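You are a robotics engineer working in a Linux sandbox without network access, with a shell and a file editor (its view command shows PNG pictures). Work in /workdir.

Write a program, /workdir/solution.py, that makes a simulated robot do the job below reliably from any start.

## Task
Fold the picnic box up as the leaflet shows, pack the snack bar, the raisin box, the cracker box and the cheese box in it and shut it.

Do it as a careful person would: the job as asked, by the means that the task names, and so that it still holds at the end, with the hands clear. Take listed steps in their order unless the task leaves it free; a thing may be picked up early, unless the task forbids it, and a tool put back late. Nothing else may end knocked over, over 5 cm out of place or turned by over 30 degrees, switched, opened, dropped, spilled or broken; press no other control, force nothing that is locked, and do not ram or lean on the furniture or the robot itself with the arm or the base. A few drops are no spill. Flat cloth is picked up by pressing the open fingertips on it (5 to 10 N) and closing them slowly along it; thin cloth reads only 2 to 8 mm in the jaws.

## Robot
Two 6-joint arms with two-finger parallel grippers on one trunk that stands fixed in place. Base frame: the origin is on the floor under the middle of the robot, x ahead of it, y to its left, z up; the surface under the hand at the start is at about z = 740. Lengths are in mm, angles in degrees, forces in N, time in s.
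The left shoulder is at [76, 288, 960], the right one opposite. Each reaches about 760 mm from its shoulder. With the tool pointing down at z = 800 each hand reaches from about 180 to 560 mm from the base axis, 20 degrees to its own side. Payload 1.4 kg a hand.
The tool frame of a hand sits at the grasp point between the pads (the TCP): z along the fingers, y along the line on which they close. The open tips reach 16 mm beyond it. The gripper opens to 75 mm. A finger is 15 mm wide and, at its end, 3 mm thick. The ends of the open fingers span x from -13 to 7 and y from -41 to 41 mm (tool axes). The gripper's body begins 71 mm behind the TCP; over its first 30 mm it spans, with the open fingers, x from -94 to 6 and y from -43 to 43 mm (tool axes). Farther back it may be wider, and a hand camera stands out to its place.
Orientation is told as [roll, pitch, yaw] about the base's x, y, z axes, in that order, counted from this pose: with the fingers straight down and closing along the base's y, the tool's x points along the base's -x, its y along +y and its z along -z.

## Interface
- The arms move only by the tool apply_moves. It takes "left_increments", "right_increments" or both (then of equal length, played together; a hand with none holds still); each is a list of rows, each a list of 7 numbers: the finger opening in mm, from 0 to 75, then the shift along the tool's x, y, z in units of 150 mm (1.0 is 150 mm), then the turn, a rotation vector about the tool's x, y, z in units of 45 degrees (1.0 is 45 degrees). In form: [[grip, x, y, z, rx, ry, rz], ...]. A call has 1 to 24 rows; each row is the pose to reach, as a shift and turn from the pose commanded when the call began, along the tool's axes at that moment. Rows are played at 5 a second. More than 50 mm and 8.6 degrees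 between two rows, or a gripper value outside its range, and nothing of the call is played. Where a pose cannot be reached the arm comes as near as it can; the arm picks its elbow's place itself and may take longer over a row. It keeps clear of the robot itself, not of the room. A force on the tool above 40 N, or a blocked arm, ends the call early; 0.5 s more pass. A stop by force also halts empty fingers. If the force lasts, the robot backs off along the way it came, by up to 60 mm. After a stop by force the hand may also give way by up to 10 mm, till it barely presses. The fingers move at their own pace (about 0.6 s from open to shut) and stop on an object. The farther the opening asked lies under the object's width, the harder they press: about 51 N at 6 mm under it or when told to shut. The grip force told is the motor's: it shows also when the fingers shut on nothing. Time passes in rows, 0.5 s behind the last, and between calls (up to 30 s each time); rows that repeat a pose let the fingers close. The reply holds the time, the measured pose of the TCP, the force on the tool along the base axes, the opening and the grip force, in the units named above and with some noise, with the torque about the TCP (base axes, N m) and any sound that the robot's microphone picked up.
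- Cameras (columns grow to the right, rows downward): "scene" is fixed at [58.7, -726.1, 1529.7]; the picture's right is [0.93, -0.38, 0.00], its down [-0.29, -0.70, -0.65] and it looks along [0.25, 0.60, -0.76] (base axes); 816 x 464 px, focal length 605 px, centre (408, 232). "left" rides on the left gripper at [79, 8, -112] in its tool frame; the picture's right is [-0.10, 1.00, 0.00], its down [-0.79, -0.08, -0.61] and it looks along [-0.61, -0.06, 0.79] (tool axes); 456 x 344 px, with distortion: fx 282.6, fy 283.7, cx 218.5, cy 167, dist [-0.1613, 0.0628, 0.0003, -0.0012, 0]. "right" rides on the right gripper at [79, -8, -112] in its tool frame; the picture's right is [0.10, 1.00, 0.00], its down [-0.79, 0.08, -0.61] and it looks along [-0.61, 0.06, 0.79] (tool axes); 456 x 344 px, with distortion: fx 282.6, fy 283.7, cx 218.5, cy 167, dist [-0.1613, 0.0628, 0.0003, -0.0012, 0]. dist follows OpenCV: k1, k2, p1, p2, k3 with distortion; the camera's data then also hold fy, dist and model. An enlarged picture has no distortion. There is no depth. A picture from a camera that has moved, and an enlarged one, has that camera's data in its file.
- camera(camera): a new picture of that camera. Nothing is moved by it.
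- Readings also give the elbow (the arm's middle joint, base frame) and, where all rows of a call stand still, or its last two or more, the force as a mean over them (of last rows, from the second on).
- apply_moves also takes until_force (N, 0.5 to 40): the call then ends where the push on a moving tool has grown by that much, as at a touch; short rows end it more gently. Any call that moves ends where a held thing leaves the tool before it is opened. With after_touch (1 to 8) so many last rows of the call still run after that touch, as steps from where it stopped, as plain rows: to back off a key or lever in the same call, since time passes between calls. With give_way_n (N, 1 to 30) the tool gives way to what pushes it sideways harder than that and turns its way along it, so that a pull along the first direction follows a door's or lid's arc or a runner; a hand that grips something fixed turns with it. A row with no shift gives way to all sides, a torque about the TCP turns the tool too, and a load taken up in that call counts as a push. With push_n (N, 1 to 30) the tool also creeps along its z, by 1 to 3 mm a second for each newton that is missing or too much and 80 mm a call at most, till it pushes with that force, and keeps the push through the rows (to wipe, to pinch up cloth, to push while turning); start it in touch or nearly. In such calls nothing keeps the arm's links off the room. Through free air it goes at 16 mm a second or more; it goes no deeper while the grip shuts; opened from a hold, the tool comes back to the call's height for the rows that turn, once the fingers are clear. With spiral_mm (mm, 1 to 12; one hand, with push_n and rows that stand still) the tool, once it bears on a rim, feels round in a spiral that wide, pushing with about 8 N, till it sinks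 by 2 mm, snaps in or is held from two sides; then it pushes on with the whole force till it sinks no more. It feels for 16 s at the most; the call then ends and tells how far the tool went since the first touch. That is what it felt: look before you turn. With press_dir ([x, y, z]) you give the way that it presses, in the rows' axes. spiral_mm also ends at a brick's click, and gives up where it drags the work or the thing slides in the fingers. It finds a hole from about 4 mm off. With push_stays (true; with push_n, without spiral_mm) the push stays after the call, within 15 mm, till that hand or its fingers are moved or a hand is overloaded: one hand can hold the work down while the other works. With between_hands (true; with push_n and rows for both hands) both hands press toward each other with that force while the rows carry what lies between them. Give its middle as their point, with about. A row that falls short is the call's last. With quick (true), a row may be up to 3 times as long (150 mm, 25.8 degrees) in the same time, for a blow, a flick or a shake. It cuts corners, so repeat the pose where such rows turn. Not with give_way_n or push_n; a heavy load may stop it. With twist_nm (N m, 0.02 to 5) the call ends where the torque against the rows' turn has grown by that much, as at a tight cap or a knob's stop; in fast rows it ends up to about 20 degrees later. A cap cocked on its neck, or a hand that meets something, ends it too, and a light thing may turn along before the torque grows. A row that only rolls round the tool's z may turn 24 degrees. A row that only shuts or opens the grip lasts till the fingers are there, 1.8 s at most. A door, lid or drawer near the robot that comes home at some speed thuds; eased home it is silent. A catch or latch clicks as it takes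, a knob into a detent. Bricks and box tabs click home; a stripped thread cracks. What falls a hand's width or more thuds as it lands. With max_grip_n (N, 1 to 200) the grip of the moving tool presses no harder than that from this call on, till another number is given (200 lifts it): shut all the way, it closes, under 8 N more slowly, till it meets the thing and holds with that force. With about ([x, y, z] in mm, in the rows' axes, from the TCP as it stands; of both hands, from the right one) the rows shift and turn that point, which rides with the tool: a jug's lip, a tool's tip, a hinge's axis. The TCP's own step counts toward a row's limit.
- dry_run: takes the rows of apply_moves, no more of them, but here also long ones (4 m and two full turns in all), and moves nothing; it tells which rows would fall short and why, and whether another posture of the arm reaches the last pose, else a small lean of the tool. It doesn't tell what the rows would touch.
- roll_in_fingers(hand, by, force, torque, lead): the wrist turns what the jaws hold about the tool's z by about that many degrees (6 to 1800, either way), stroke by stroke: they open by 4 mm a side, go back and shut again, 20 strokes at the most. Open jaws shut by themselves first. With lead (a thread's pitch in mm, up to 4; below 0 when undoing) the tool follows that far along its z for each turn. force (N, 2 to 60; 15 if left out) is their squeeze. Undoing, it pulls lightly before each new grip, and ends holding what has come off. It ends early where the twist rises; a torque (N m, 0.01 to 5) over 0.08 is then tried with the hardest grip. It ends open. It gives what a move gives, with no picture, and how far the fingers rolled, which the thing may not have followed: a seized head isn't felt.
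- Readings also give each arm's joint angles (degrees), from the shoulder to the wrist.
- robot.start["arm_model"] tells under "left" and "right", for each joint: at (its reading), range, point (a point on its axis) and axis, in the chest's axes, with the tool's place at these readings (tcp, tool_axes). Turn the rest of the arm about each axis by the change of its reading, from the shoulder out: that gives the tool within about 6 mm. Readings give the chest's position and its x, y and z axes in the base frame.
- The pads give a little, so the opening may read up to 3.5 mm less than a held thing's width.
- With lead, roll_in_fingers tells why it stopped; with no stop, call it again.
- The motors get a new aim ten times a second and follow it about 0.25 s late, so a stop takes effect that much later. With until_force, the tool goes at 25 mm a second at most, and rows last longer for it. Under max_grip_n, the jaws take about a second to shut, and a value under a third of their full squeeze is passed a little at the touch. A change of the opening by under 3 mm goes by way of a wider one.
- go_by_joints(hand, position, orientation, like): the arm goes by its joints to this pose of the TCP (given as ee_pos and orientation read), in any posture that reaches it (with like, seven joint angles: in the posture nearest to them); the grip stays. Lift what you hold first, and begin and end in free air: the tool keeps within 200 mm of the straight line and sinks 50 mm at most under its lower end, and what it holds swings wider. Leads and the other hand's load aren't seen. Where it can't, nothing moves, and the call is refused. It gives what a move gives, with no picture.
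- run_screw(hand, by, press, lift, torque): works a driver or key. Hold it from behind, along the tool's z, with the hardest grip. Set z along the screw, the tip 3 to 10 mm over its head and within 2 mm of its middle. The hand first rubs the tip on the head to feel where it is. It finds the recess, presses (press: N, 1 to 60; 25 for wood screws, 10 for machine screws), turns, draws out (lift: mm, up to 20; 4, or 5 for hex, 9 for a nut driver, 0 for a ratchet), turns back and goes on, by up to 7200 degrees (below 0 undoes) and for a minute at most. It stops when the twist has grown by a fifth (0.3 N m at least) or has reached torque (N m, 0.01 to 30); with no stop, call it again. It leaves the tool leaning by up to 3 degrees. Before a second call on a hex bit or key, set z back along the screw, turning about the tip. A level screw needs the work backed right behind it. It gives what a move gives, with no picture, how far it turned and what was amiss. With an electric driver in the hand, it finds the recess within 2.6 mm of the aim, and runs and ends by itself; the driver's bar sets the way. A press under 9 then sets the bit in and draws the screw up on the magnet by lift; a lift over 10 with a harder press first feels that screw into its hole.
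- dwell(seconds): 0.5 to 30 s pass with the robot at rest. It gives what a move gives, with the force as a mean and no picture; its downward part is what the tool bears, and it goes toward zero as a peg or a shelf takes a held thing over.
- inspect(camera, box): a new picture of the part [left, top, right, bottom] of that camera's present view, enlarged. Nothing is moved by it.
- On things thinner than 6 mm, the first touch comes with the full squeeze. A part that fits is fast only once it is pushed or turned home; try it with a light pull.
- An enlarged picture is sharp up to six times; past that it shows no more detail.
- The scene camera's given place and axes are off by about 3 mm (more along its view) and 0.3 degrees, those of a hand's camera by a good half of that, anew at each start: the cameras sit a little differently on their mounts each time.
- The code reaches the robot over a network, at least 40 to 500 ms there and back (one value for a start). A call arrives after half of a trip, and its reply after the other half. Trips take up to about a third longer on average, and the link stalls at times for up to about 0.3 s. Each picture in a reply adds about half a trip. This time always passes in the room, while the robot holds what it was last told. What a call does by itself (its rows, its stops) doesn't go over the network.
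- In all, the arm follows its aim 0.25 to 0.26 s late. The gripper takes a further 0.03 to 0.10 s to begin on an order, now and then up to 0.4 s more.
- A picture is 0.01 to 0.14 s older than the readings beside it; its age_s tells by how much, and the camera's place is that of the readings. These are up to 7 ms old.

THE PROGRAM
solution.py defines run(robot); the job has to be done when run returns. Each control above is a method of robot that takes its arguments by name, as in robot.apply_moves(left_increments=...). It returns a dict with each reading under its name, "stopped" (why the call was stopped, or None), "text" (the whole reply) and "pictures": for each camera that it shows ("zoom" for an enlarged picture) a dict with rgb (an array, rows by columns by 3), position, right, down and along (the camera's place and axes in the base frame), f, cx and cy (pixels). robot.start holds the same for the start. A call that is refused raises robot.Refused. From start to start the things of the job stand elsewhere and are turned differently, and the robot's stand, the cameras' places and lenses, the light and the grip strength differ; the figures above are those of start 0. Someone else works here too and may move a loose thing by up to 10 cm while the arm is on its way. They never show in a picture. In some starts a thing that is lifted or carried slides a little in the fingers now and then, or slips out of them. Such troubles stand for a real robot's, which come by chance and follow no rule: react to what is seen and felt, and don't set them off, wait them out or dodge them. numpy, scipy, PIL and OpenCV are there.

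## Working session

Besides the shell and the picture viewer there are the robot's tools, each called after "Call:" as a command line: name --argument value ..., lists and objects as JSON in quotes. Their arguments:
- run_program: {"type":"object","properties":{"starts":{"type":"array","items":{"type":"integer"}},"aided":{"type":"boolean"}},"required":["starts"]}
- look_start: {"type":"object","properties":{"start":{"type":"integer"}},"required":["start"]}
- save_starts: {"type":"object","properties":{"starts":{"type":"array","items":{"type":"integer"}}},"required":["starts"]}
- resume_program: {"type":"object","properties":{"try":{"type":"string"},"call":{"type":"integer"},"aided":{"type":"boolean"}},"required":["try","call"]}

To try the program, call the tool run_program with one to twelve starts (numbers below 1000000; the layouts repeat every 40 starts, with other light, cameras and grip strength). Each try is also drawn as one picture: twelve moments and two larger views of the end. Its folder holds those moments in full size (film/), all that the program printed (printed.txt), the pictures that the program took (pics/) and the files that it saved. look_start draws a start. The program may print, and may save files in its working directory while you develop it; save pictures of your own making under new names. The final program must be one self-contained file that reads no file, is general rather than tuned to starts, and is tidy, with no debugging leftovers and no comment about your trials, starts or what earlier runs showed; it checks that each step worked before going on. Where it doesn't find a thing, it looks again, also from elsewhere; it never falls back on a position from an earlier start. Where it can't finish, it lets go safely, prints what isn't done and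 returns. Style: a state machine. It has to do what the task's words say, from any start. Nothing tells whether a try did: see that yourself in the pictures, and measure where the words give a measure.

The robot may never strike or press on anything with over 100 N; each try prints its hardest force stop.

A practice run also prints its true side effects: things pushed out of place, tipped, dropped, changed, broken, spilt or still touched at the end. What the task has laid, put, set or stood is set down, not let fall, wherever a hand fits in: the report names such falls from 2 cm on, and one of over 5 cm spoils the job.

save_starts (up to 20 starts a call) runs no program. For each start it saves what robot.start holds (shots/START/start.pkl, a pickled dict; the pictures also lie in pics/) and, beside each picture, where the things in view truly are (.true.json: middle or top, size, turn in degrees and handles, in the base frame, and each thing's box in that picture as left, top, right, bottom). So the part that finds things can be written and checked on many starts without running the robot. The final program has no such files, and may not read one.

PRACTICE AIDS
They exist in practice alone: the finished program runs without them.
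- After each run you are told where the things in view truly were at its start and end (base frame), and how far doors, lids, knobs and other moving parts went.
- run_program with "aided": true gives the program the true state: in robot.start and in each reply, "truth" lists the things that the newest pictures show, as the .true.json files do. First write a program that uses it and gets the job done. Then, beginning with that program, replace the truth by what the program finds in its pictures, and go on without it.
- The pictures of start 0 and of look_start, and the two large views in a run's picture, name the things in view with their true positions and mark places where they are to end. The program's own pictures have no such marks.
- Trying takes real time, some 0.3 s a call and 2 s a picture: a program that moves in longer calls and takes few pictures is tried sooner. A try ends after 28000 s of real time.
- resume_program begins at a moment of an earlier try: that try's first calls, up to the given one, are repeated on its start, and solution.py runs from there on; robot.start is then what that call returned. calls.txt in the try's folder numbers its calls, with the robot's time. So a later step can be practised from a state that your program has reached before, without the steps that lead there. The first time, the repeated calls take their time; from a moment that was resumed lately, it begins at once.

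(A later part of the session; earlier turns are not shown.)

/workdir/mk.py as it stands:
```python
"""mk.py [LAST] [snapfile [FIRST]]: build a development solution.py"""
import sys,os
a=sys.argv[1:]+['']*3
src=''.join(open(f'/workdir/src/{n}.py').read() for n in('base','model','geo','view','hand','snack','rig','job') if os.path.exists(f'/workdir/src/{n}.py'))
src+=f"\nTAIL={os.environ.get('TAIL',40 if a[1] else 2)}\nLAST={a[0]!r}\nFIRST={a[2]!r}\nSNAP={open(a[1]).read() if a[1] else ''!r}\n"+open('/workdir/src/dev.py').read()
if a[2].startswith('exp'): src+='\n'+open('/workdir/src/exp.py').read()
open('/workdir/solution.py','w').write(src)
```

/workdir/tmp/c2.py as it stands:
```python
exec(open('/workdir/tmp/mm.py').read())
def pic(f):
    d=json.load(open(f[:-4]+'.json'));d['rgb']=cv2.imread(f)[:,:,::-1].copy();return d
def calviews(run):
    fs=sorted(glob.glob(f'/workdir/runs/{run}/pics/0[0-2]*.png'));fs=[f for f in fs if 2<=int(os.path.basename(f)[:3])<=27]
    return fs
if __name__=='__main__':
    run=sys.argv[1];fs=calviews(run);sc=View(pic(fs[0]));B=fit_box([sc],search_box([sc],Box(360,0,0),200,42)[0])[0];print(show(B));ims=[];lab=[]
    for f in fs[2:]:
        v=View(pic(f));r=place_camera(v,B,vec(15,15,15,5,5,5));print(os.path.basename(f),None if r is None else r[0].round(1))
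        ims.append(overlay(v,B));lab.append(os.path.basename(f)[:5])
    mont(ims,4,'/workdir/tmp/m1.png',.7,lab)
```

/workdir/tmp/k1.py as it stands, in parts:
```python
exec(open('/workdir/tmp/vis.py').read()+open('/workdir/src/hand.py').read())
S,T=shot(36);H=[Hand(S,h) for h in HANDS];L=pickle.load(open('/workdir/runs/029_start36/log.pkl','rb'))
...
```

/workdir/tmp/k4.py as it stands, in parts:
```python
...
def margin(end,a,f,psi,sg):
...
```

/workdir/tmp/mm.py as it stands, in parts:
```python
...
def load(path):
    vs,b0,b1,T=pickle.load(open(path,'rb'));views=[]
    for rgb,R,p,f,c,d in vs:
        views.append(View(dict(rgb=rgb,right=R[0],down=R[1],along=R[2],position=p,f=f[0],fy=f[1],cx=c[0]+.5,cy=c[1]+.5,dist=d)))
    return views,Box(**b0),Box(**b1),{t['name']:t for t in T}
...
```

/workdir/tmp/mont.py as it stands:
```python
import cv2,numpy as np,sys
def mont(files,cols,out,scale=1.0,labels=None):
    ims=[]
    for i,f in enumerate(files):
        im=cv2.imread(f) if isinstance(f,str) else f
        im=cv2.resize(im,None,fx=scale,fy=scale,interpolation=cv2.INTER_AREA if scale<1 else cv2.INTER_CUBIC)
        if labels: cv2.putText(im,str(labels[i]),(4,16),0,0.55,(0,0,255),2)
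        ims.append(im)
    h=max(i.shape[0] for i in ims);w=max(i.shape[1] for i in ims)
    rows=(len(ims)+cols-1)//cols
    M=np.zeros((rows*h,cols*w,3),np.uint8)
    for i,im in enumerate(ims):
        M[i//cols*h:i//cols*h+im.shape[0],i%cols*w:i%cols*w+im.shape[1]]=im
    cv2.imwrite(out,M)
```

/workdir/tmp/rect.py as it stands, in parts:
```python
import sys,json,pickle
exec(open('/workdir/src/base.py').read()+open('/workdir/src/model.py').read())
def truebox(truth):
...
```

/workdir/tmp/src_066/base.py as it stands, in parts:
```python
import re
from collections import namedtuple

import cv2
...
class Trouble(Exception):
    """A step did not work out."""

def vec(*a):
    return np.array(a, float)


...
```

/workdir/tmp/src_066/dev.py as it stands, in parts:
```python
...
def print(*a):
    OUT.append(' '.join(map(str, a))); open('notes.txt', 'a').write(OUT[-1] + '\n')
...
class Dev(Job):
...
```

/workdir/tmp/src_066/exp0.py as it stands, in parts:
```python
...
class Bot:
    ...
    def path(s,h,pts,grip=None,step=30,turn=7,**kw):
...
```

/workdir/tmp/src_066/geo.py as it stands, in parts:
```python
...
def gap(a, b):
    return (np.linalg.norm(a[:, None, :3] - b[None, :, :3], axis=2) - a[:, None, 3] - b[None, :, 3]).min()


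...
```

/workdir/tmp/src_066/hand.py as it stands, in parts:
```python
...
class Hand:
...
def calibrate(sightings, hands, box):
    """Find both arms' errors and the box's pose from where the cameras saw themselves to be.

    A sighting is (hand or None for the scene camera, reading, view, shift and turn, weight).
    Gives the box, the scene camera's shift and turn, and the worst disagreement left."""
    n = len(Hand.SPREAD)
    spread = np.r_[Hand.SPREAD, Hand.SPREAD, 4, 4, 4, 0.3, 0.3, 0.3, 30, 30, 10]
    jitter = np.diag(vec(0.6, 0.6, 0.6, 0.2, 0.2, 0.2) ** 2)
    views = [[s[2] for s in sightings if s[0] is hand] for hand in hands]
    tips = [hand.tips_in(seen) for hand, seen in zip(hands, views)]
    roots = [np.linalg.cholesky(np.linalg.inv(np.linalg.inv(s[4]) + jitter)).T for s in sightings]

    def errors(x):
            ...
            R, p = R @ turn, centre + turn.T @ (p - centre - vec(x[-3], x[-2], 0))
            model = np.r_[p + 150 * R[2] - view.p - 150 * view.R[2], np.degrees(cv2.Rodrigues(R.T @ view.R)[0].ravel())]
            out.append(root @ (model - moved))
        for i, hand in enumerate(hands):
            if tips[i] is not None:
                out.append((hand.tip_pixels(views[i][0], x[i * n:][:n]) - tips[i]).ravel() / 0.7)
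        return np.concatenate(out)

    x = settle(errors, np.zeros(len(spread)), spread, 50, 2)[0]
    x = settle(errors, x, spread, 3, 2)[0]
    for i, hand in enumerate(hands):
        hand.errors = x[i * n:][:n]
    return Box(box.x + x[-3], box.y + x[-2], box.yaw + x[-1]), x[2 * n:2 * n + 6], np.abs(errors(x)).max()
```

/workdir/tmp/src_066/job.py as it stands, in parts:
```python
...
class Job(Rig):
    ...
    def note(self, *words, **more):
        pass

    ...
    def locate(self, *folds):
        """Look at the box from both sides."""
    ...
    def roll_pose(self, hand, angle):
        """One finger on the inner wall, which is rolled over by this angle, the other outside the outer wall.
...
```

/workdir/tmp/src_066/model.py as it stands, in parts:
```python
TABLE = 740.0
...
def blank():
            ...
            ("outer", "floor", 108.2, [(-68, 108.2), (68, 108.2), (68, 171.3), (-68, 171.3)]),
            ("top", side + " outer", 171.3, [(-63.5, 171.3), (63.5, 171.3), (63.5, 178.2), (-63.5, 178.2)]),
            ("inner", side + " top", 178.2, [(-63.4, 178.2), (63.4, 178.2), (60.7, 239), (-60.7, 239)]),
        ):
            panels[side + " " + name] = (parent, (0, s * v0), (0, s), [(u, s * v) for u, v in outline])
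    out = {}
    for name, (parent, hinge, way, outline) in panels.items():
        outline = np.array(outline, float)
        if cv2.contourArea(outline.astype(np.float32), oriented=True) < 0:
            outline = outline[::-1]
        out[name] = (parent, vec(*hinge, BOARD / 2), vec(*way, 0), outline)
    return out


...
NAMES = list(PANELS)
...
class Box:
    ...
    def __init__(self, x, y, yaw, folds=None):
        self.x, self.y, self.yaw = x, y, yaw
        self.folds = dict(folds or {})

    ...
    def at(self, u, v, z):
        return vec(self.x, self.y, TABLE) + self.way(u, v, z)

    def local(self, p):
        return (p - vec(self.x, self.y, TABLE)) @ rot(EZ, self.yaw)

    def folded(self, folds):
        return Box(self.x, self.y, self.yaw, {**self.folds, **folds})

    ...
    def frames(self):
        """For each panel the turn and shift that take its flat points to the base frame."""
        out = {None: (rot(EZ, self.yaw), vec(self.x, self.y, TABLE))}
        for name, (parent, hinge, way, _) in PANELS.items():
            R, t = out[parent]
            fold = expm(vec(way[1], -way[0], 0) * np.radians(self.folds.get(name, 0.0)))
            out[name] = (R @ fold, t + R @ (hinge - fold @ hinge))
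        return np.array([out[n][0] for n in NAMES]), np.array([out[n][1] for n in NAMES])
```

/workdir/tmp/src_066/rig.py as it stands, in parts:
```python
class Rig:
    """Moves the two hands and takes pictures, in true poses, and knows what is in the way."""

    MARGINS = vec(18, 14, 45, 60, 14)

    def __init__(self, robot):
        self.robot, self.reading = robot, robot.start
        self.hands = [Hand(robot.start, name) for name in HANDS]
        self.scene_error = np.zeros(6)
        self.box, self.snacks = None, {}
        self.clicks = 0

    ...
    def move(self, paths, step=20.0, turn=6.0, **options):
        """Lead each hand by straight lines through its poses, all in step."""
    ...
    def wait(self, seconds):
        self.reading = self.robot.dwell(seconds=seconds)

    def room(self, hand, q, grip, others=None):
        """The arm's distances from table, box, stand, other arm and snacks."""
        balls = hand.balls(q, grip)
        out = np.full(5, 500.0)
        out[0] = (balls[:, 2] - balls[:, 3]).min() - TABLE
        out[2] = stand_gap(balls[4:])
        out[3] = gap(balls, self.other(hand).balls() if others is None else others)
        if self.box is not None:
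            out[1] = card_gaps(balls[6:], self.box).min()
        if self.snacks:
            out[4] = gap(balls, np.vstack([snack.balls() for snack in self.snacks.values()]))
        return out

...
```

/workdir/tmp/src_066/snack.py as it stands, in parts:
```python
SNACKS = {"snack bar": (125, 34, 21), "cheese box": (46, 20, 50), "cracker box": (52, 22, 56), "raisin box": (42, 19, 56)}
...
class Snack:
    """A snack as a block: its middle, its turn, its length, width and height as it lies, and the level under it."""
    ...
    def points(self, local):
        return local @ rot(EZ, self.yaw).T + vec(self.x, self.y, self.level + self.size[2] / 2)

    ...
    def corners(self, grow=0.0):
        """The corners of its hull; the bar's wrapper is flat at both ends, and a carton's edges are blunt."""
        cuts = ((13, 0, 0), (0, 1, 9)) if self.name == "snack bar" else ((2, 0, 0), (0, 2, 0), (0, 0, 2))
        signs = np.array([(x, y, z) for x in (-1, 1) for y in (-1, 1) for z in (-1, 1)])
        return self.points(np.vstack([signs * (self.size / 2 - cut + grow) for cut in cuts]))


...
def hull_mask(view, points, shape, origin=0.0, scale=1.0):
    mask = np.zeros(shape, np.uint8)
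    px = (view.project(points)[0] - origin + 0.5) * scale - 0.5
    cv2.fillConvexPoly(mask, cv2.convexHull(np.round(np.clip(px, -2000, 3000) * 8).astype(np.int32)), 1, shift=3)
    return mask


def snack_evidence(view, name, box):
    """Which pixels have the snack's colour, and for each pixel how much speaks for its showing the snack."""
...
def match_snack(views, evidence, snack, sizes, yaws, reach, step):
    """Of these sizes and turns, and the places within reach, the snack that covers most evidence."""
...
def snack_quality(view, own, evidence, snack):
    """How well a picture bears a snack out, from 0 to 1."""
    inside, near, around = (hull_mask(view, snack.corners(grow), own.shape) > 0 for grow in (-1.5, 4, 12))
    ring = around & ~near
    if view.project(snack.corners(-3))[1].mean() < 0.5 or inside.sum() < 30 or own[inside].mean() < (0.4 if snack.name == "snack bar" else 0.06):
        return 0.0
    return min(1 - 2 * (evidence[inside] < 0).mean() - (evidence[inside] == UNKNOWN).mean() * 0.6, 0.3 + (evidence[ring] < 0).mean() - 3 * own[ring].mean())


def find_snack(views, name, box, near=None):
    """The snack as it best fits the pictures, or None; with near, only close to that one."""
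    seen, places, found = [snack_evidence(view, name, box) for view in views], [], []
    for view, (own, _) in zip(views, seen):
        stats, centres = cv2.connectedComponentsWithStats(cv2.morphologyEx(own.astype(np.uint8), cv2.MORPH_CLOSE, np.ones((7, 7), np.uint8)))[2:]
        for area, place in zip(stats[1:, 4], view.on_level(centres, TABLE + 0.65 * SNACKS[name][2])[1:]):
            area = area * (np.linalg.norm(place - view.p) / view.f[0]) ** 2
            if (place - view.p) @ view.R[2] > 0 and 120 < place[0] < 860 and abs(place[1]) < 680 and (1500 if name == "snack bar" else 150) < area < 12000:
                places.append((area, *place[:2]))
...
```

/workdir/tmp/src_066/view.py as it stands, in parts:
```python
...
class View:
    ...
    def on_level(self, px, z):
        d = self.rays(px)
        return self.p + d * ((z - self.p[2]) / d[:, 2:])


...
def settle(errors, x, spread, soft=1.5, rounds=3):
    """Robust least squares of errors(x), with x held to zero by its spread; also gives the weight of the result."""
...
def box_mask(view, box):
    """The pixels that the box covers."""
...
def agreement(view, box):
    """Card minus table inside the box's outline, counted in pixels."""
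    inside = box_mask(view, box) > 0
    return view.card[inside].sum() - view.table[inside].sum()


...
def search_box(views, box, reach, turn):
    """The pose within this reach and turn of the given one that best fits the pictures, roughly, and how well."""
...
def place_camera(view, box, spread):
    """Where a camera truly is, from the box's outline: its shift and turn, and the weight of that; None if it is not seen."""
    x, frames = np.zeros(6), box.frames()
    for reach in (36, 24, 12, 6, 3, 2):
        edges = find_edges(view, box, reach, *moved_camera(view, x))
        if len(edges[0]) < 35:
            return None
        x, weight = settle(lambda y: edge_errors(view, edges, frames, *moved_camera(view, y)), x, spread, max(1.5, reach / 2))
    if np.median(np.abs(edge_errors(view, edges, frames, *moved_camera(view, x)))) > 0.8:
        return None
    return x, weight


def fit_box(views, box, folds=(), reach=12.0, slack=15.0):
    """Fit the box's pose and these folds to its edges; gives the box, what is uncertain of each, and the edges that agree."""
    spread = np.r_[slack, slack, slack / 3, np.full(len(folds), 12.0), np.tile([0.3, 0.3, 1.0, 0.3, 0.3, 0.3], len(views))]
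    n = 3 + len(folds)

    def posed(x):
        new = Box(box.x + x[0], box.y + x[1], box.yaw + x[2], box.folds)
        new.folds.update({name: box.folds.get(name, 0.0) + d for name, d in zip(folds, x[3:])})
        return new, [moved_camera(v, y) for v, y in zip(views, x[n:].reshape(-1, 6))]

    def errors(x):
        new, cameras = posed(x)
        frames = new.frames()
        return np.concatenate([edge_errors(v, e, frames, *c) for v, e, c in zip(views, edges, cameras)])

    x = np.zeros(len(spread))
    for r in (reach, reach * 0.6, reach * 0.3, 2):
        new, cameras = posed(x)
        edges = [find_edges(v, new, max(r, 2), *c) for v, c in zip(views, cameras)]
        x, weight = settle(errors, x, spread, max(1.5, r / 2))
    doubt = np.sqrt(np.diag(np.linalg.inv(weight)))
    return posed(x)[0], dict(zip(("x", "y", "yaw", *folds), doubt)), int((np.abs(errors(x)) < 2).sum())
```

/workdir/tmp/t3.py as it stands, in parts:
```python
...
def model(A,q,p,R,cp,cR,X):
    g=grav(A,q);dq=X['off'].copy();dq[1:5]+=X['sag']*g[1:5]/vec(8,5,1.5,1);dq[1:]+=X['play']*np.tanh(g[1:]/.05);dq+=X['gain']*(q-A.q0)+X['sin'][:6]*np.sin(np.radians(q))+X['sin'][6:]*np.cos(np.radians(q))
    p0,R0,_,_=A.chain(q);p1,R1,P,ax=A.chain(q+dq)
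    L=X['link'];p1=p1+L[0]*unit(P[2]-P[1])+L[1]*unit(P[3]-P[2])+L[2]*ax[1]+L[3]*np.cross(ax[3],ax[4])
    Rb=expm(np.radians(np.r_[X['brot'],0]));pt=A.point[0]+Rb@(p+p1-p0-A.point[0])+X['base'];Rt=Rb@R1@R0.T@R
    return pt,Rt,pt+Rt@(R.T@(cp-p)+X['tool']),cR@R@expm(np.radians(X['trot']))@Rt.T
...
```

View /workdir/tmp/m1.png

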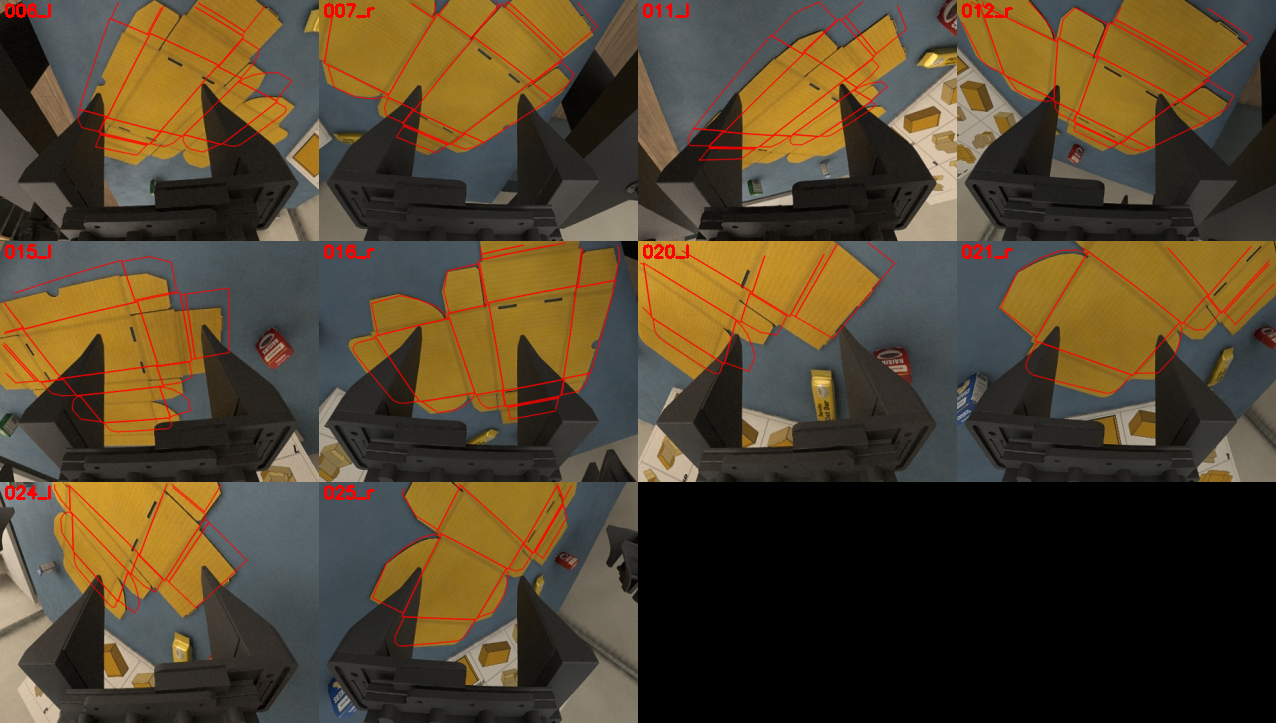

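```bash
cd /workdir; cat > tmp/jump.py <<'E'
import pickle,sys,glob,numpy as np
for d in sorted(glob.glob(f'/workdir/runs/{sys.argv[1]}_start*')):
    L=pickle.load(open(d+'/log.pkl','rb'));last={};out=[]
    for n,name,r,q in L:
        for t in r.get('truth',[]):
            if t['name'] in('snack bar','cheese box','cracker box','raisin box','picnic box'):
                c=np.array(t['centre']);k=t['name']
                if k in last and np.linalg.norm(c-last[k][0])>8:
                    near=min(np.linalg.norm(np.array(r[h+'_ee_pos'])-c) for h in('left','right'))
                    if near>(90 if k!='picnic box' else 230) and n-last[k][1]<=3 or t.get('tilt',0)>20: out.append(f"{n}:{k[:4]} {last[k][0].round().astype(int).tolist()}->{c.round().astype(int).tolist()} t{t.get('tilt')}")
                last[k]=(c,n)
    print(d[-7:],*out[:6])
E
python3 tmp/jump.py 066; grep -h -E "^[0-9]+ (picked|placed)" runs/066_start*/notes.txt | sed -E 's/ tip.*//; s/\(.*\)//; s/^[0-9]+ //' | tr '\n' ';' | cut -c1-1500
```

```text
_start1
start13 288:snac [384, -5, 754]->[386, -5, 762] t5
start17
start19
_start2
start21
start24
_start3
_start5 283:snac [373, -6, 753]->[375, -3, 762] t5
_start9
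picked raisin box  18.7;placed 18.7;picked snack bar  33.3;placed 33.3;picked cracker box  21.5;placed 21.5;picked snack bar  33.8;placed 33.8;picked raisin box  18.5;placed 18.5;picked cheese box  19.5;placed 19.8;picked snack bar  33.2;placed 33.5;picked cracker box  21.5;placed 21.5;picked cheese box  19.5;placed 19.5;picked raisin box  18.5;placed 18.5;picked cheese box  19.7;placed 19.7;picked snack bar  33.1;placed 33.1;picked cracker box  21.5;placed 21.5;picked raisin box  18.6;placed 18.6;picked cracker box  21.4;placed 21.4;picked raisin box  18.6;placed 18.6;picked snack bar  33.3;placed 33.3;picked cheese box  19.5;placed 19.5;picked snack bar  33.3;placed 33.4;picked cheese box  19.5;placed 19.5;picked cracker box  21.4;placed 21.4;picked raisin box  18.6;placed 18.6;picked raisin box  41.6;placed 41.6;picked cracker box  21.4;placed 21.4;picked snack bar  33.3;placed 33.3;picked cheese box  19.6;placed 19.6;picked snack bar  33.5;placed 33.5;picked cheese box  19.6;placed 19.6;picked cracker box  21.4;placed 21.6;picked raisin box  18.6;placed 18.6;picked cheese box  19.6;placed 19.6;picked raisin box  18.5;placed 18.5;picked cracker box  21.4;placed 21.4;picked snack bar  33.2;placed 33.3;picked cracker box  21.4;placed 21.4;picked snack bar  33.5;placed 33.5;picked raisin box  18.6;placed 18.6;picked snack bar  33.3;placed 33.3;picked cracker box  21.4;placed 21.4;picked cheese box  19.7;placed 19.7;picked raisin box  18.6;placed 18.6;picked cheese box  19.5;p
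```

```bash
cd /workdir; for k in 2 5 9 13 17 19 24; do echo -n "$k: "; grep -h " measure " runs/066_start$k/notes.txt | sed -E 's/^([0-9]+) measure ([0-9]+) .* mis ([0-9.]+) .*/\1:\2,\3/' | tr '\n' ' '; echo; done; for k in 2 5 24; do grep -h " measure " runs/066_start$k/notes.txt | tail -6 | cut -c1-190; done | head -12; cd runs; python3 - <<'E'
import sys,glob,cv2
sys.path.insert(0,'/workdir/tmp')
from mont import mont
fs=['066_start9/z174a.png','066_start2/z168a.png','066_start9/z139a.png','066_start9/z139b.png']+sorted(glob.glob('066_start2/z*[ab].png'))[-4:]
mont([cv2.imread(f) for f in fs],4,'/workdir/tmp/m1.png',.8,[f[9:] for f in fs])
E
```

```text
2: 76:305,0.007 80:91,0.002 86:100,0.002 107:236,0.008 111:44,0.003 117:50,0.004 133:252,0.015 168:153,0.001 192:119,0.011 213:379,0.007 304:344,0.0 
5: 71:320,0.0 75:87,0.002 81:96,0.002 102:229,0.012 106:44,0.002 112:51,0.006 128:243,0.018 163:154,0.001 189:99,0.005 221:333,0.018 312:314,0.0 
9: 80:320,0.0 85:87,0.002 91:96,0.002 112:253,0.008 116:43,0.003 122:48,0.004 139:245,0.019 174:130,0.038 200:82,0.048 
13: 76:303,0.0 83:310,0.0 87:91,0.003 93:99,0.002 114:237,0.009 118:50,0.003 124:50,0.007 140:253,0.017 175:157,0.0 199:98,0.013 224:336,0.02 
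17: 77:319,0.0 81:90,0.002 87:99,0.002 108:256,0.007 112:52,0.002 118:48,0.007 134:267,0.011 169:148,0.002 
19: 82:340,0.0 86:95,0.002 92:103,0.002 113:259,0.013 117:48,0.002 123:48,0.008 139:264,0.018 174:152,0.006 203:90,0.003 224:340,0.009 314:296,0.0 
24: 68:315,0.0 72:89,0.001 78:99,0.001 99:228,0.01 103:51,0.004 109:49,0.009 125:243,0.016 160:146,0.001 186:100,0.004 209:338,0.016 300:358,0.0 
117 measure 50 est 430.3 3.9 17.4 {'RFE': 32} sd [0.9, 0.6, 0.3, 0.9] mis 0.004 | 428 6 18 RFE32 LBE-9 ba84
133 measure 252 est 408.6 2.1 4.5 {'ba': 83, 'RFE': -4, 'fr': 71} sd [0.4, 0.3, 0.1, 0.2, 0.2, 0.3] mis 0.015 | 407 4 5 RFE-4 LBE-9
168 measure 153 est 411.2 -1.8 4.5 {} sd [1.4, 0.6, 0.3] mis 0.001 | 408 4 5 LFE88 fr84 LBE82 ba80
192 measure 119 est 415.8 -4.7 4.8 {} sd [1.4, 0.6, 0.3] mis 0.011 | 413 -2 5 RFE90 fr87 RI86 RT93 RO90 RBE90 ba86 LFE88
213 measure 379 est 415.9 -6.4 5.1 {'ba': 84, 'li': 4} sd [0.3, 0.3, 0.1, 0.3, 0.7] mis 0.007 | 415 -4 5 RT93 RFE90 LT93 RO90 RI86 LFE90 LO90 RBE90
304 measure 344 est 413.6 -13.4 6.8 {'li': 86} sd [0.4, 0.3, 0.1, 0.1] mis 0.0 | 415 -12 7 RT92 LT92 RFE90 RO90 RW92 RI87 LO90 LFE90 LW90 LI88 LBE90
112 measure 51 est 428.8 2.4 17.2 {'RFE': 32} sd [0.9, 0.6, 0.3, 0.9] mis 0.006 | 426 3 17 RFE32 LBE-9 ba85
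128 measure 243 est 406.0 2.5 3.6 {'ba': 84, 'RFE': -4, 'fr': 71} sd [0.4, 0.3, 0.1, 0.2, 0.2, 0.3] mis 0.018 | 403 3 4 RFE-4
163 measure 154 est 407.2 -1.4 3.7 {} sd [1.4, 0.6, 0.3] mis 0.001 | 403 2 4 LFE87 fr83 LBE83 ba80
189 measure 99 est 409.9 -3.0 3.8 {} sd [1.5, 0.6, 0.3] mis 0.005 | 407 -2 4 RFE90 fr87 RI94 RT85 RO90 RBE90 ba86
221 measure 333 est 408.9 -3.6 3.4 {'ba': 84, 'li': 4} sd [0.4, 0.3, 0.1, 0.3, 0.7] mis 0.018 | 407 -4 3 RT85 RFE90 RO90 RI94 LT90 LFE90 RBE90 LO90
312 measure 314 est 406.9 3.2 3.8 {'li': 86} sd [0.4, 0.3, 0.1, 0.1] mis 0.0 | 407 2 4 LT89 RT85 RFE90 LFE90 LO90 LW92 RO90 LI90 RW91 RI94
```

View /workdir/tmp/m1.png

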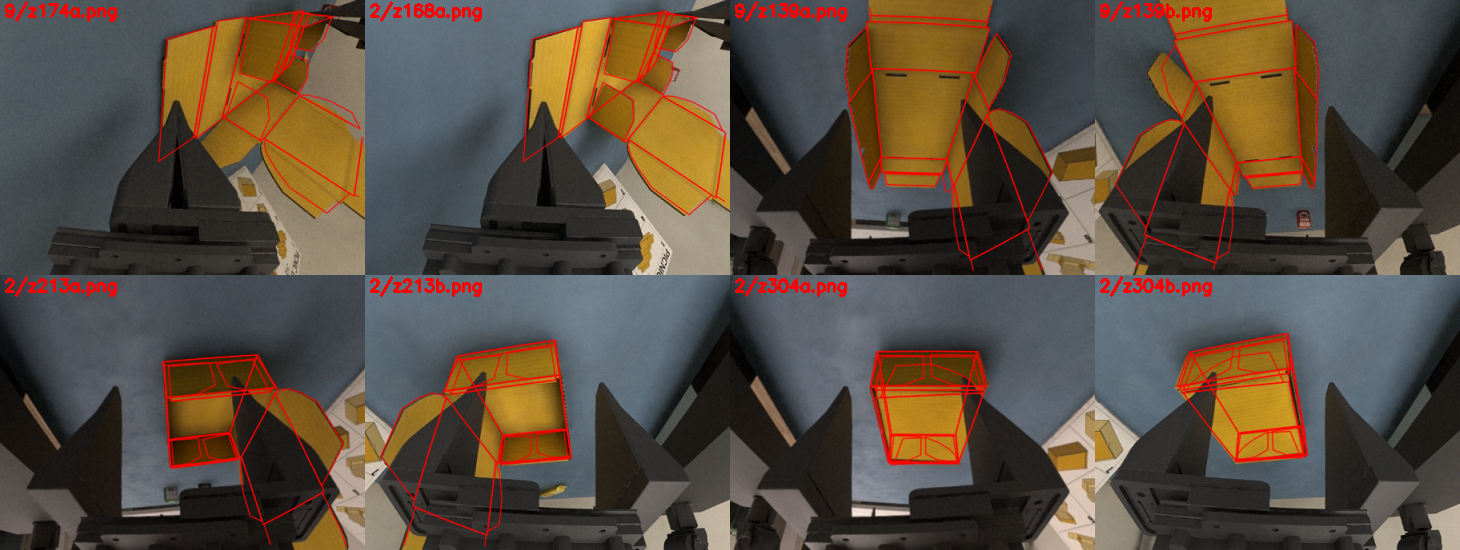

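```bash
cd /workdir
cat > src/exp.py <<'E'
def exp(self):
    hand = self.worker
    for part in np.array_split(np.arange(6, 115, 6), 6):
        self.move({hand: [self.roll_pose(hand, a) for a in part]})
        self.note("roll", part[-1])
    self.wait(2)
    self.note("held")
    return "done"
Dev.exp = exp
E
python3 mk.py done runs/066_start17/snap_roll_side_176.txt exp; for k in 2 5 13 19 24; do grep -E "held" runs/066_start$k/notes.txt | grep -v tuck | tail -1 | cut -c1-130; done
```

```text
   ! 294 stopped in row 3 (right hand): the held thing left the tool; the commanded pose is now the
208 held tip [-21, 104, 42] d [1, 7, -7] a 1 F [1, -4, 1] H 12 | 407 -5 4 LFE89 LT75 LO86 LI62 RFE90 LBE89 fr87 RI94 RT85 RO90
210 held tip [-21, 102, 42] d [1, 5, -7] a 1 F [1, -1, 6] H 20 | 410 -2 3 LFE89 LT81 LO86 LI51 RFE90 fr88 LBE89 RI88 RT91 RO90
212 held tip [-24, 102, 42] d [-2, 5, -7] a 1 F [2, -2, 2] H 11 | 404 0 -3 LFE90 LT96 LO88 LI43 RFE90 fr88 LBE89 RI91 RT88 RO90
195 held tip [-24, 103, 42] d [-2, 5, -6] a 1 F [1, -2, 2] H 14 | 400 7 4 LFE89 LT87 LO88 LI50 RFE90 fr88 LBE89 RI87 RT93 RO90 RBE
```

Call:
resume_program --try "066_start17" --call 176 --aided true

```text
start 17: the program ran to its end; ended at 388 s after 7 calls; force stops 0; side effects: picnic front is still touched; picnic right inner is still touched; picture: runs/067_start17/film.png
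truly, at the start (base frame, mm): picnic box middle [337.0, -74.0, 741.0], turned -115.0 degrees; snack bar middle [432.0, 254.0, 750.0], turned 62.0 degrees; picnic box inside top [341.0, -75.0, 743.0], turned -115.0 degrees; raisin box middle [571.0, 125.0, 768.0], turned 44.0 degrees; cracker box middle [531.0, -368.0, 768.0], turned 110.0 degrees; cheese box middle [363.0, -401.0, 765.0], turned 133.0 degrees; picnic box right outer wall middle [278.0, -201.0, 741.0], turned to 0.0 degrees (shut 90.0, open 0.0); picnic box right wall top middle [264.0, -232.0, 741.0], turned to 0.0 degrees (shut 90.0, open 0.0); picnic box right front ear middle [193.0, -155.0, 741.0], turned to -0.0 degrees (shut 90.0, open 0.0); picnic box right inner wall middle [249.0, -263.0, 741.0], turned to 0.0 degrees (shut 90.0, open 0.0); picnic box right back ear middle [368.0, -237.0, 741.0], turned to 0.0 degrees (shut 90.0, open 0.0); picnic box front wall middle [248.0, -33.0, 741.0], turned to 0.0 degrees (shut 90.0, open 0.0); picnic box back wall middle [426.0, -115.0, 741.0], turned to -0.0 degrees (shut 90.0, open 0.0); picnic box right lid wing middle [464.0, -265.0, 741.0], turned to 0.0 degrees (shut 90.0, open 0.0); picnic box lid middle [514.0, -155.0, 741.0], turned to -0.0 degrees (shut 90.0, open 0.0); picnic box left outer wall middle [396.0, 54.0, 741.0], turned to 0.0 degrees (shut 90.0, open 0.0)
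truly, at the end (base frame, mm): picnic box middle [406.0, -6.0, 741.0], turned -93.0 degrees; snack bar middle [506.0, 460.0, 750.0], turned 15.0 degrees; picnic box inside top [410.0, -6.0, 743.0], turned -93.0 degrees; raisin box middle [322.0, 459.0, 768.0], turned -15.0 degrees; cracker box middle [387.0, -462.0, 768.0], turned 165.0 degrees; cheese box middle [502.0, -461.0, 765.0], turned 165.0 degrees; picnic box right front ear middle [362.0, -109.0, 773.0], turned to 89.4 degrees (shut 90.0, open 0.0); picnic box right wall top middle [399.0, -113.0, 805.0], turned to 76.7 degrees (shut 90.0, open 0.0); picnic box right outer wall middle [399.0, -115.0, 773.0], turned to 87.8 degrees (shut 90.0, open 0.0); picnic box right inner wall middle [401.0, -88.0, 784.0], turned to 60.5 degrees (shut 90.0, open 0.0); picnic box left front ear middle [374.0, 102.0, 773.0], turned to 87.8 degrees (shut 90.0, open 0.0); picnic box front wall middle [338.0, -2.0, 773.0], turned to 87.2 degrees (shut 90.0, open 0.0); picnic box right back ear middle [440.0, -113.0, 775.0], turned to 89.2 degrees (shut 90.0, open 0.0); picnic box left outer wall middle [414.0, 134.0, 742.0], turned to 0.0 degrees (shut 90.0, open 0.0); picnic box left back ear middle [453.0, 101.0, 775.0], turned to 81.4 degrees (shut 90.0, open 0.0); picnic box right lid wing middle [480.0, -131.0, 870.0], turned to 0.0 degrees (shut 90.0, open 0.0)
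truly, parts that move: picnic box right outer wall turns from 90 (shut) to 0 (open) degrees: 0 at the start, -0.3 to 90.4 on the way, 87.8 at the end; picnic box right wall top turns from 90 (shut) to 0 (open) degrees: 0 at the start, 0 to 76.7 on the way, 76.7 at the end; picnic box right front ear turns from 90 (shut) to 0 (open) degrees: -0 at the start, -0 to 151.5 on the way, 89.4 at the end; picnic box right inner wall turns from 90 (shut) to 0 (open) degrees: 0 at the start, 0 to 60.5 on the way, 60.5 at the end; picnic box right back ear turns from 90 (shut) to 0 (open) degrees: 0 at the start, -38.3 to 141 on the way, 89.2 at the end; picnic box front wall turns from 90 (shut) to 0 (open) degrees: 0 at the start, 0 to 126.6 on the way, 87.2 at the end; picnic box back wall turns from 90 (shut) to 0 (open) degrees: -0 at the start, -0 to 150.9 on the way, 79.5 at the end; picnic box right lid wing turns from 90 (shut) to 0 (open) degrees: 0 at the start, 0 to 0 on the way, 0 at the end
== exp 176 t 375.2
177 roll 24 tip [-24, -102, 97] d [-2, 3, 3] a 0 F [0, -2, 3] H 14 | 406 -5 -3 RI9 RT11 LFE88 fr87 RFE90 RO90 RBE90 LBE81
178 roll 42 tip [-24, -102, 77] d [-2, 4, 2] a 1 F [0, -1, 5] H 14 | 406 -5 -3 RT25 RI13 LFE88 RFE90 RO90 fr87 RBE91 LBE81
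179 roll 60 tip [-24, -97, 66] d [-2, 3, 1] a 1 F [-1, -1, 4] H 13 | 406 -5 -3 RT45 RFE90 RI12 LFE88 RO90 fr87 RBE93 LBE81
180 roll 78 tip [-24, -97, 58] d [-2, 2, -1] a 0 F [2, 1, 4] H 15 | 406 -6 -3 RT68 RFE90 RO89 RI12 LFE88 fr87 RBE93 LBE81
181 roll 96 tip [-24, -96, 54] d [-2, 3, 0] a 1 F [1, 0, 7] H 14 | 406 -6 -3 RT76 RFE89 RO87 RI20 LFE88 fr87 RBE93 LBE81
182 roll 114 tip [-24, -101, 44] d [-2, -4, -5] a 1 F [0, 1, 5] H 12 | 406 -6 -3 RFE89 RT76 RO88 RI60 LFE88 fr87 RBE89 LBE81
183 held tip [-24, -101, 44] d [-2, -4, -5] a 1 F [0, 3, 4] H 14 | 406 -6 -3 RFE89 RT77 RO88 RI60 LFE88 fr87 RBE89 LBE81
== done 183 t 387.7
```

```bash
cd /workdir
python3 - <<'E'
def sub(f,a,b):
    s=open(f).read(); assert s.count(a)==1,(f,a,s.count(a)); open(f,'w').write(s.replace(a,b))
sub('src/base.py',"from collections import namedtuple\n","from collections import Counter, namedtuple\nfrom contextlib import suppress\n")
sub('src/base.py','''def vec(*a):''','''def require(condition, trouble):
    if not condition:
        raise Trouble(trouble)


def vec(*a):''')
sub('src/model.py',"self.folds = dict(folds or {})","self.folds = {**dict.fromkeys(NAMES, 0.0), **(folds or {})}")
sub('src/model.py',"self.folds.get(name, 0.0)","self.folds[name]")
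sub('src/view.py',"box.folds.get(name, 0.0) + d","box.folds[name] + d")
sub('src/view.py','''.astype(np.float32)

    def project''','''.astype(np.float32)
        plain = np.median(self.light[self.table > 0]) if self.table.any() else 90
        self.bare = np.maximum(self.table, (self.warm < 0.45) & (self.light > plain))

    def project''')
sub('src/view.py','''    """Card minus table inside the box's outline, counted in pixels."""
    inside = box_mask(view, box) > 0
    return view.card[inside].sum() - view.table[inside].sum()
''','''    """Card minus background inside the box's outline, counted in pixels."""
    inside = box_mask(view, box) > 0
    return view.card[inside].sum() - view.bare[inside].sum()


def search_folds(views, box, folds):
    """The box with these folds as they best fit the pictures, roughly; one that does not show stays as it is."""
    for name in folds:
        angles = [a for a in box.folds[name] + np.arange(-160, 120, 5.0) if (-36 if "ear" in name else -6) < a < 104]
        box = box.folded({name: max(angles, key=lambda a: sum(agreement(v, box.folded({name: a})) for v in views) - 2.5 * abs(a - box.folds[name]))})
    return box
''')
sub('src/view.py','''    x, frames = np.zeros(6), box.frames()
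    for reach in (36, 24, 12, 6, 3, 2):''','''    seeming, pivot, frames = search_box([view], box, 56, 8)[0], view.p + 150 * view.R[2], box.frames()
    x = np.r_[box.at(*seeming.local(pivot)) - pivot, 0, 0, box.yaw - seeming.yaw]
    for reach in (24, 16, 10, 6, 3, 2):''')
sub('src/hand.py',"Gives the box, the scene camera's shift and turn, and the worst disagreement left.","Gives the box, the scene camera's shift and turn, and the disagreement left in each sighting.")
sub('src/hand.py','''    x = settle(errors, np.zeros(len(spread)), spread, 50, 2)[0]
    x = settle(errors, x, spread, 3, 2)[0]
''','''    x = np.zeros(len(spread))
    for soft in (50, 8, 3):
        x = settle(errors, x, spread, soft, 2)[0]
''')
sub('src/hand.py',"np.abs(errors(x)).max()","np.abs(errors(x)[:6 * len(sightings)]).reshape(-1, 6).max(1)")
# snack: seed at the expected place
s=open('src/snack.py').read()
i=s.index('def find_snack(')
s=s[:i]+'''def fit_snack(views, seen, snack, sizes, turn, reach):
    """The snack of one of these sizes that best fits the pictures, within this turn and reach, and how well it does."""
    shown = [i for i, view in enumerate(views) if view.project(snack.points(np.zeros((1, 3))))[1][0]]
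    if not shown:
        return 0.0, snack
    showing, evidence, fits = [views[i] for i in shown], [seen[i][1] for i in shown], []
    for size in sizes:
        fit = match_snack(showing, evidence, snack, [size], snack.yaw + np.arange(-turn, turn + 1, 12.0), reach, 4)
        for fine in ((12, 6, 2), (5, 3, 1)):
            fit = match_snack(showing, evidence, fit, [size], fit.yaw + np.linspace(-fine[0], fine[0], 9), *fine[1:])
        fits.append((sum(image[hull_mask(view, fit.corners(), image.shape) > 0].sum() for view, image in zip(showing, evidence)), fit))
    snack = fits[-1][1] if fits[-1][0] > 1.12 * fits[0][0] else fits[0][1]
    return max(snack_quality(views[i], *seen[i], snack) for i in shown), snack


def find_snack(views, name, box, near=None):
    """The snack as it best fits the pictures, or None; with near, only close to that one."""
    seen, places, found = [snack_evidence(view, name, box) for view in views], [], []
    if near:
        quality, snack = fit_snack(views, seen, near, [near.size], 12, 12)
        if quality > 0.7:
            return snack
        found.append((quality, snack))
    for view, (own, _) in zip(views, seen):
        stats, centres = cv2.connectedComponentsWithStats(cv2.morphologyEx(own.astype(np.uint8), cv2.MORPH_CLOSE, np.ones((7, 7), np.uint8)))[2:]
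        for area, place in zip(stats[1:, 4], view.on_level(centres, TABLE + 0.65 * SNACKS[name][2])[1:]):
            area = area * (np.linalg.norm(place - view.p) / view.f[0]) ** 2
            if (place - view.p) @ view.R[2] > 0 and 120 < place[0] < 860 and abs(place[1]) < 680 and (1500 if name == "snack bar" else 150) < area < 12000:
                places.append((area, *place[:2]))
    if near:
        places = [place for place in places if np.hypot(place[1] - near.x, place[2] - near.y) < 150]
    length, width, height = SNACKS[name]
    sizes = [(length, width, height)] + [(height, length, width)] * (name != "snack bar")
    while places and len(found) < 7:
        snack = Snack(name, *max(places)[1:], 0)
        places = [place for place in places if np.hypot(place[1] - snack.x, place[2] - snack.y) > 35]
        quality, snack = fit_snack(views, seen, snack, sizes, 84, 36)
        found.append((quality - 0.1 * bool(near), snack))
    quality, snack = max(found, key=lambda pair: pair[0], default=(0, None))
    return snack if quality > (0.3 if near else 0.55) else None
'''
s=s.replace('(0.4 if snack.name == "snack bar" else 0.06)','(0.4 if snack.name == "snack bar" else 0.04)')
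open('src/snack.py','w').write(s)
# rig
sub('src/rig.py',"MARGINS = vec(18, 14, 45, 60, 14)","MARGINS = vec(18, 14, 45, 60, 14, 10)")
sub('src/rig.py','''        """The arm's distances from table, box, stand, other arm and snacks."""''','''        """The arm's distances from table, box, stand, other arm and snacks, and how far its elbow is from straight."""''')
sub('src/rig.py',"out = np.full(5, 500.0)","out = np.r_[np.full(5, 500.0), q[2] - hand.arm.lo[2]]")
E
cat > tmp/sv5.py <<'E'
exec(open('/workdir/tmp/mm.py').read())
import re
bad=0;n_=0
for d in sorted(glob.glob(f'/workdir/runs/{sys.argv[1]}_start*')):
    out=[]
    for l in open(d+'/notes.txt'):
        m=re.match(r'(\d+) close (\w+) ',l)
        if not m: continue
        vs,B,_,T=load(f'{d}/s{int(m[1]):03d}.pkl');n=next(k for k in SNACKS if k[:4]==m[2]);t=T[n]
        r=np.random.RandomState(int(m[1]));s=find_snack(vs,n,B,Snack(n,*(t['centre'][:2]+r.uniform(-6,6,2)),t['yaw']+r.uniform(-12,12)))
        out.append(n[:2]+(':NONE' if s is None else '%s(%d %d %d)'%('L'*int(s.size[2]!=SNACKS[n][2]),s.x-t['centre'][0],s.y-t['centre'][1],(s.yaw-t['yaw']+90)%180-90)))
    print(d[-2:],*out)
E
python3 tmp/sv5.py 066; python3 tmp/c2.py 066_start21 | head -6
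```

```text
t1 ra(-4 -2 1) sn(-2 -2 0) cr(1 -3 -2)
13 cr(0 2 0) sn(-3 1 0) ra(-2 0 -1) ch(0 1 2) sn(-5 0 0) cr(0 0 0) ch(2 0 0) ra(-4 -1 0)
17 ch(0 1 0) sn(-3 -1 0) cr(0 2 0) ra(0 1 -1)
19 cr(-2 0 -1) ra(1 1 0) sn(-1 -1 0) ch(1 -2 13) ch(0 0 4) sn(-1 -1 0) ch(-5 0 1) cr(-10 0 0) ra(2 1 -2)
t2 ra(2 -2 -1) cr(-1 -2 0) sn(1 -2 0) ch(7 -9 0) sn(3 -3 0) ch(2 -5 0) cr(0 -4 2) ra(3 -5 -2)
21 ch(-4 -3 0) ra(-3 -1 -3) cr(-7 0 -1) sn(-10 -3 0)
24 cr(-1 -6 -1) sn(1 -5 0) ra(0 -7 -1) sn(-3 -3 0) cr(-2 -5 0) ch(-3 -6 0) ra(-2 -6 0)
t3 ch(-3 2 0) sn(-8 1 0) cr(-1 6 -2)
t5 sn(0 0 0) cr(4 0 3) ra(2 -2 -2) sn(0 0 0) ch(5 1 0) cr(4 -1 1) ra(0 0 0)
t9 sn(-2 -2 0) cr(-1 -2 2) ra(-1 -4 -1) ch(0 -4 2)
(371.6, -54.4, -31.8, {'fl': 0, 'fr': 0, 'ba': 0, 'li': 0, 'tu': 0, 'LFE': 0, 'LBE': 0, 'LW': 0, 'LO': 0, 'LT': 0, 'LI': 0, 'RFE': 0, 'RBE': 0, 'RW': 0, 'RO': 0, 'RT': 0, 'RI': 0})
006_left.png [-2.2 14.4 -5.3  2.9  4.3  3. ]
007_right.png [-3.7  2.8 -0.2 -1.6 -0.7  2.8]
011_left.png [  4.   16.1 -12.4   2.3   4.3   3. ]
012_right.png [-3.8  2.8 -1.  -2.5 -0.9  2.1]
015_left.png [-0.2 12.8 -2.6  2.7  4.2  2.8]
```

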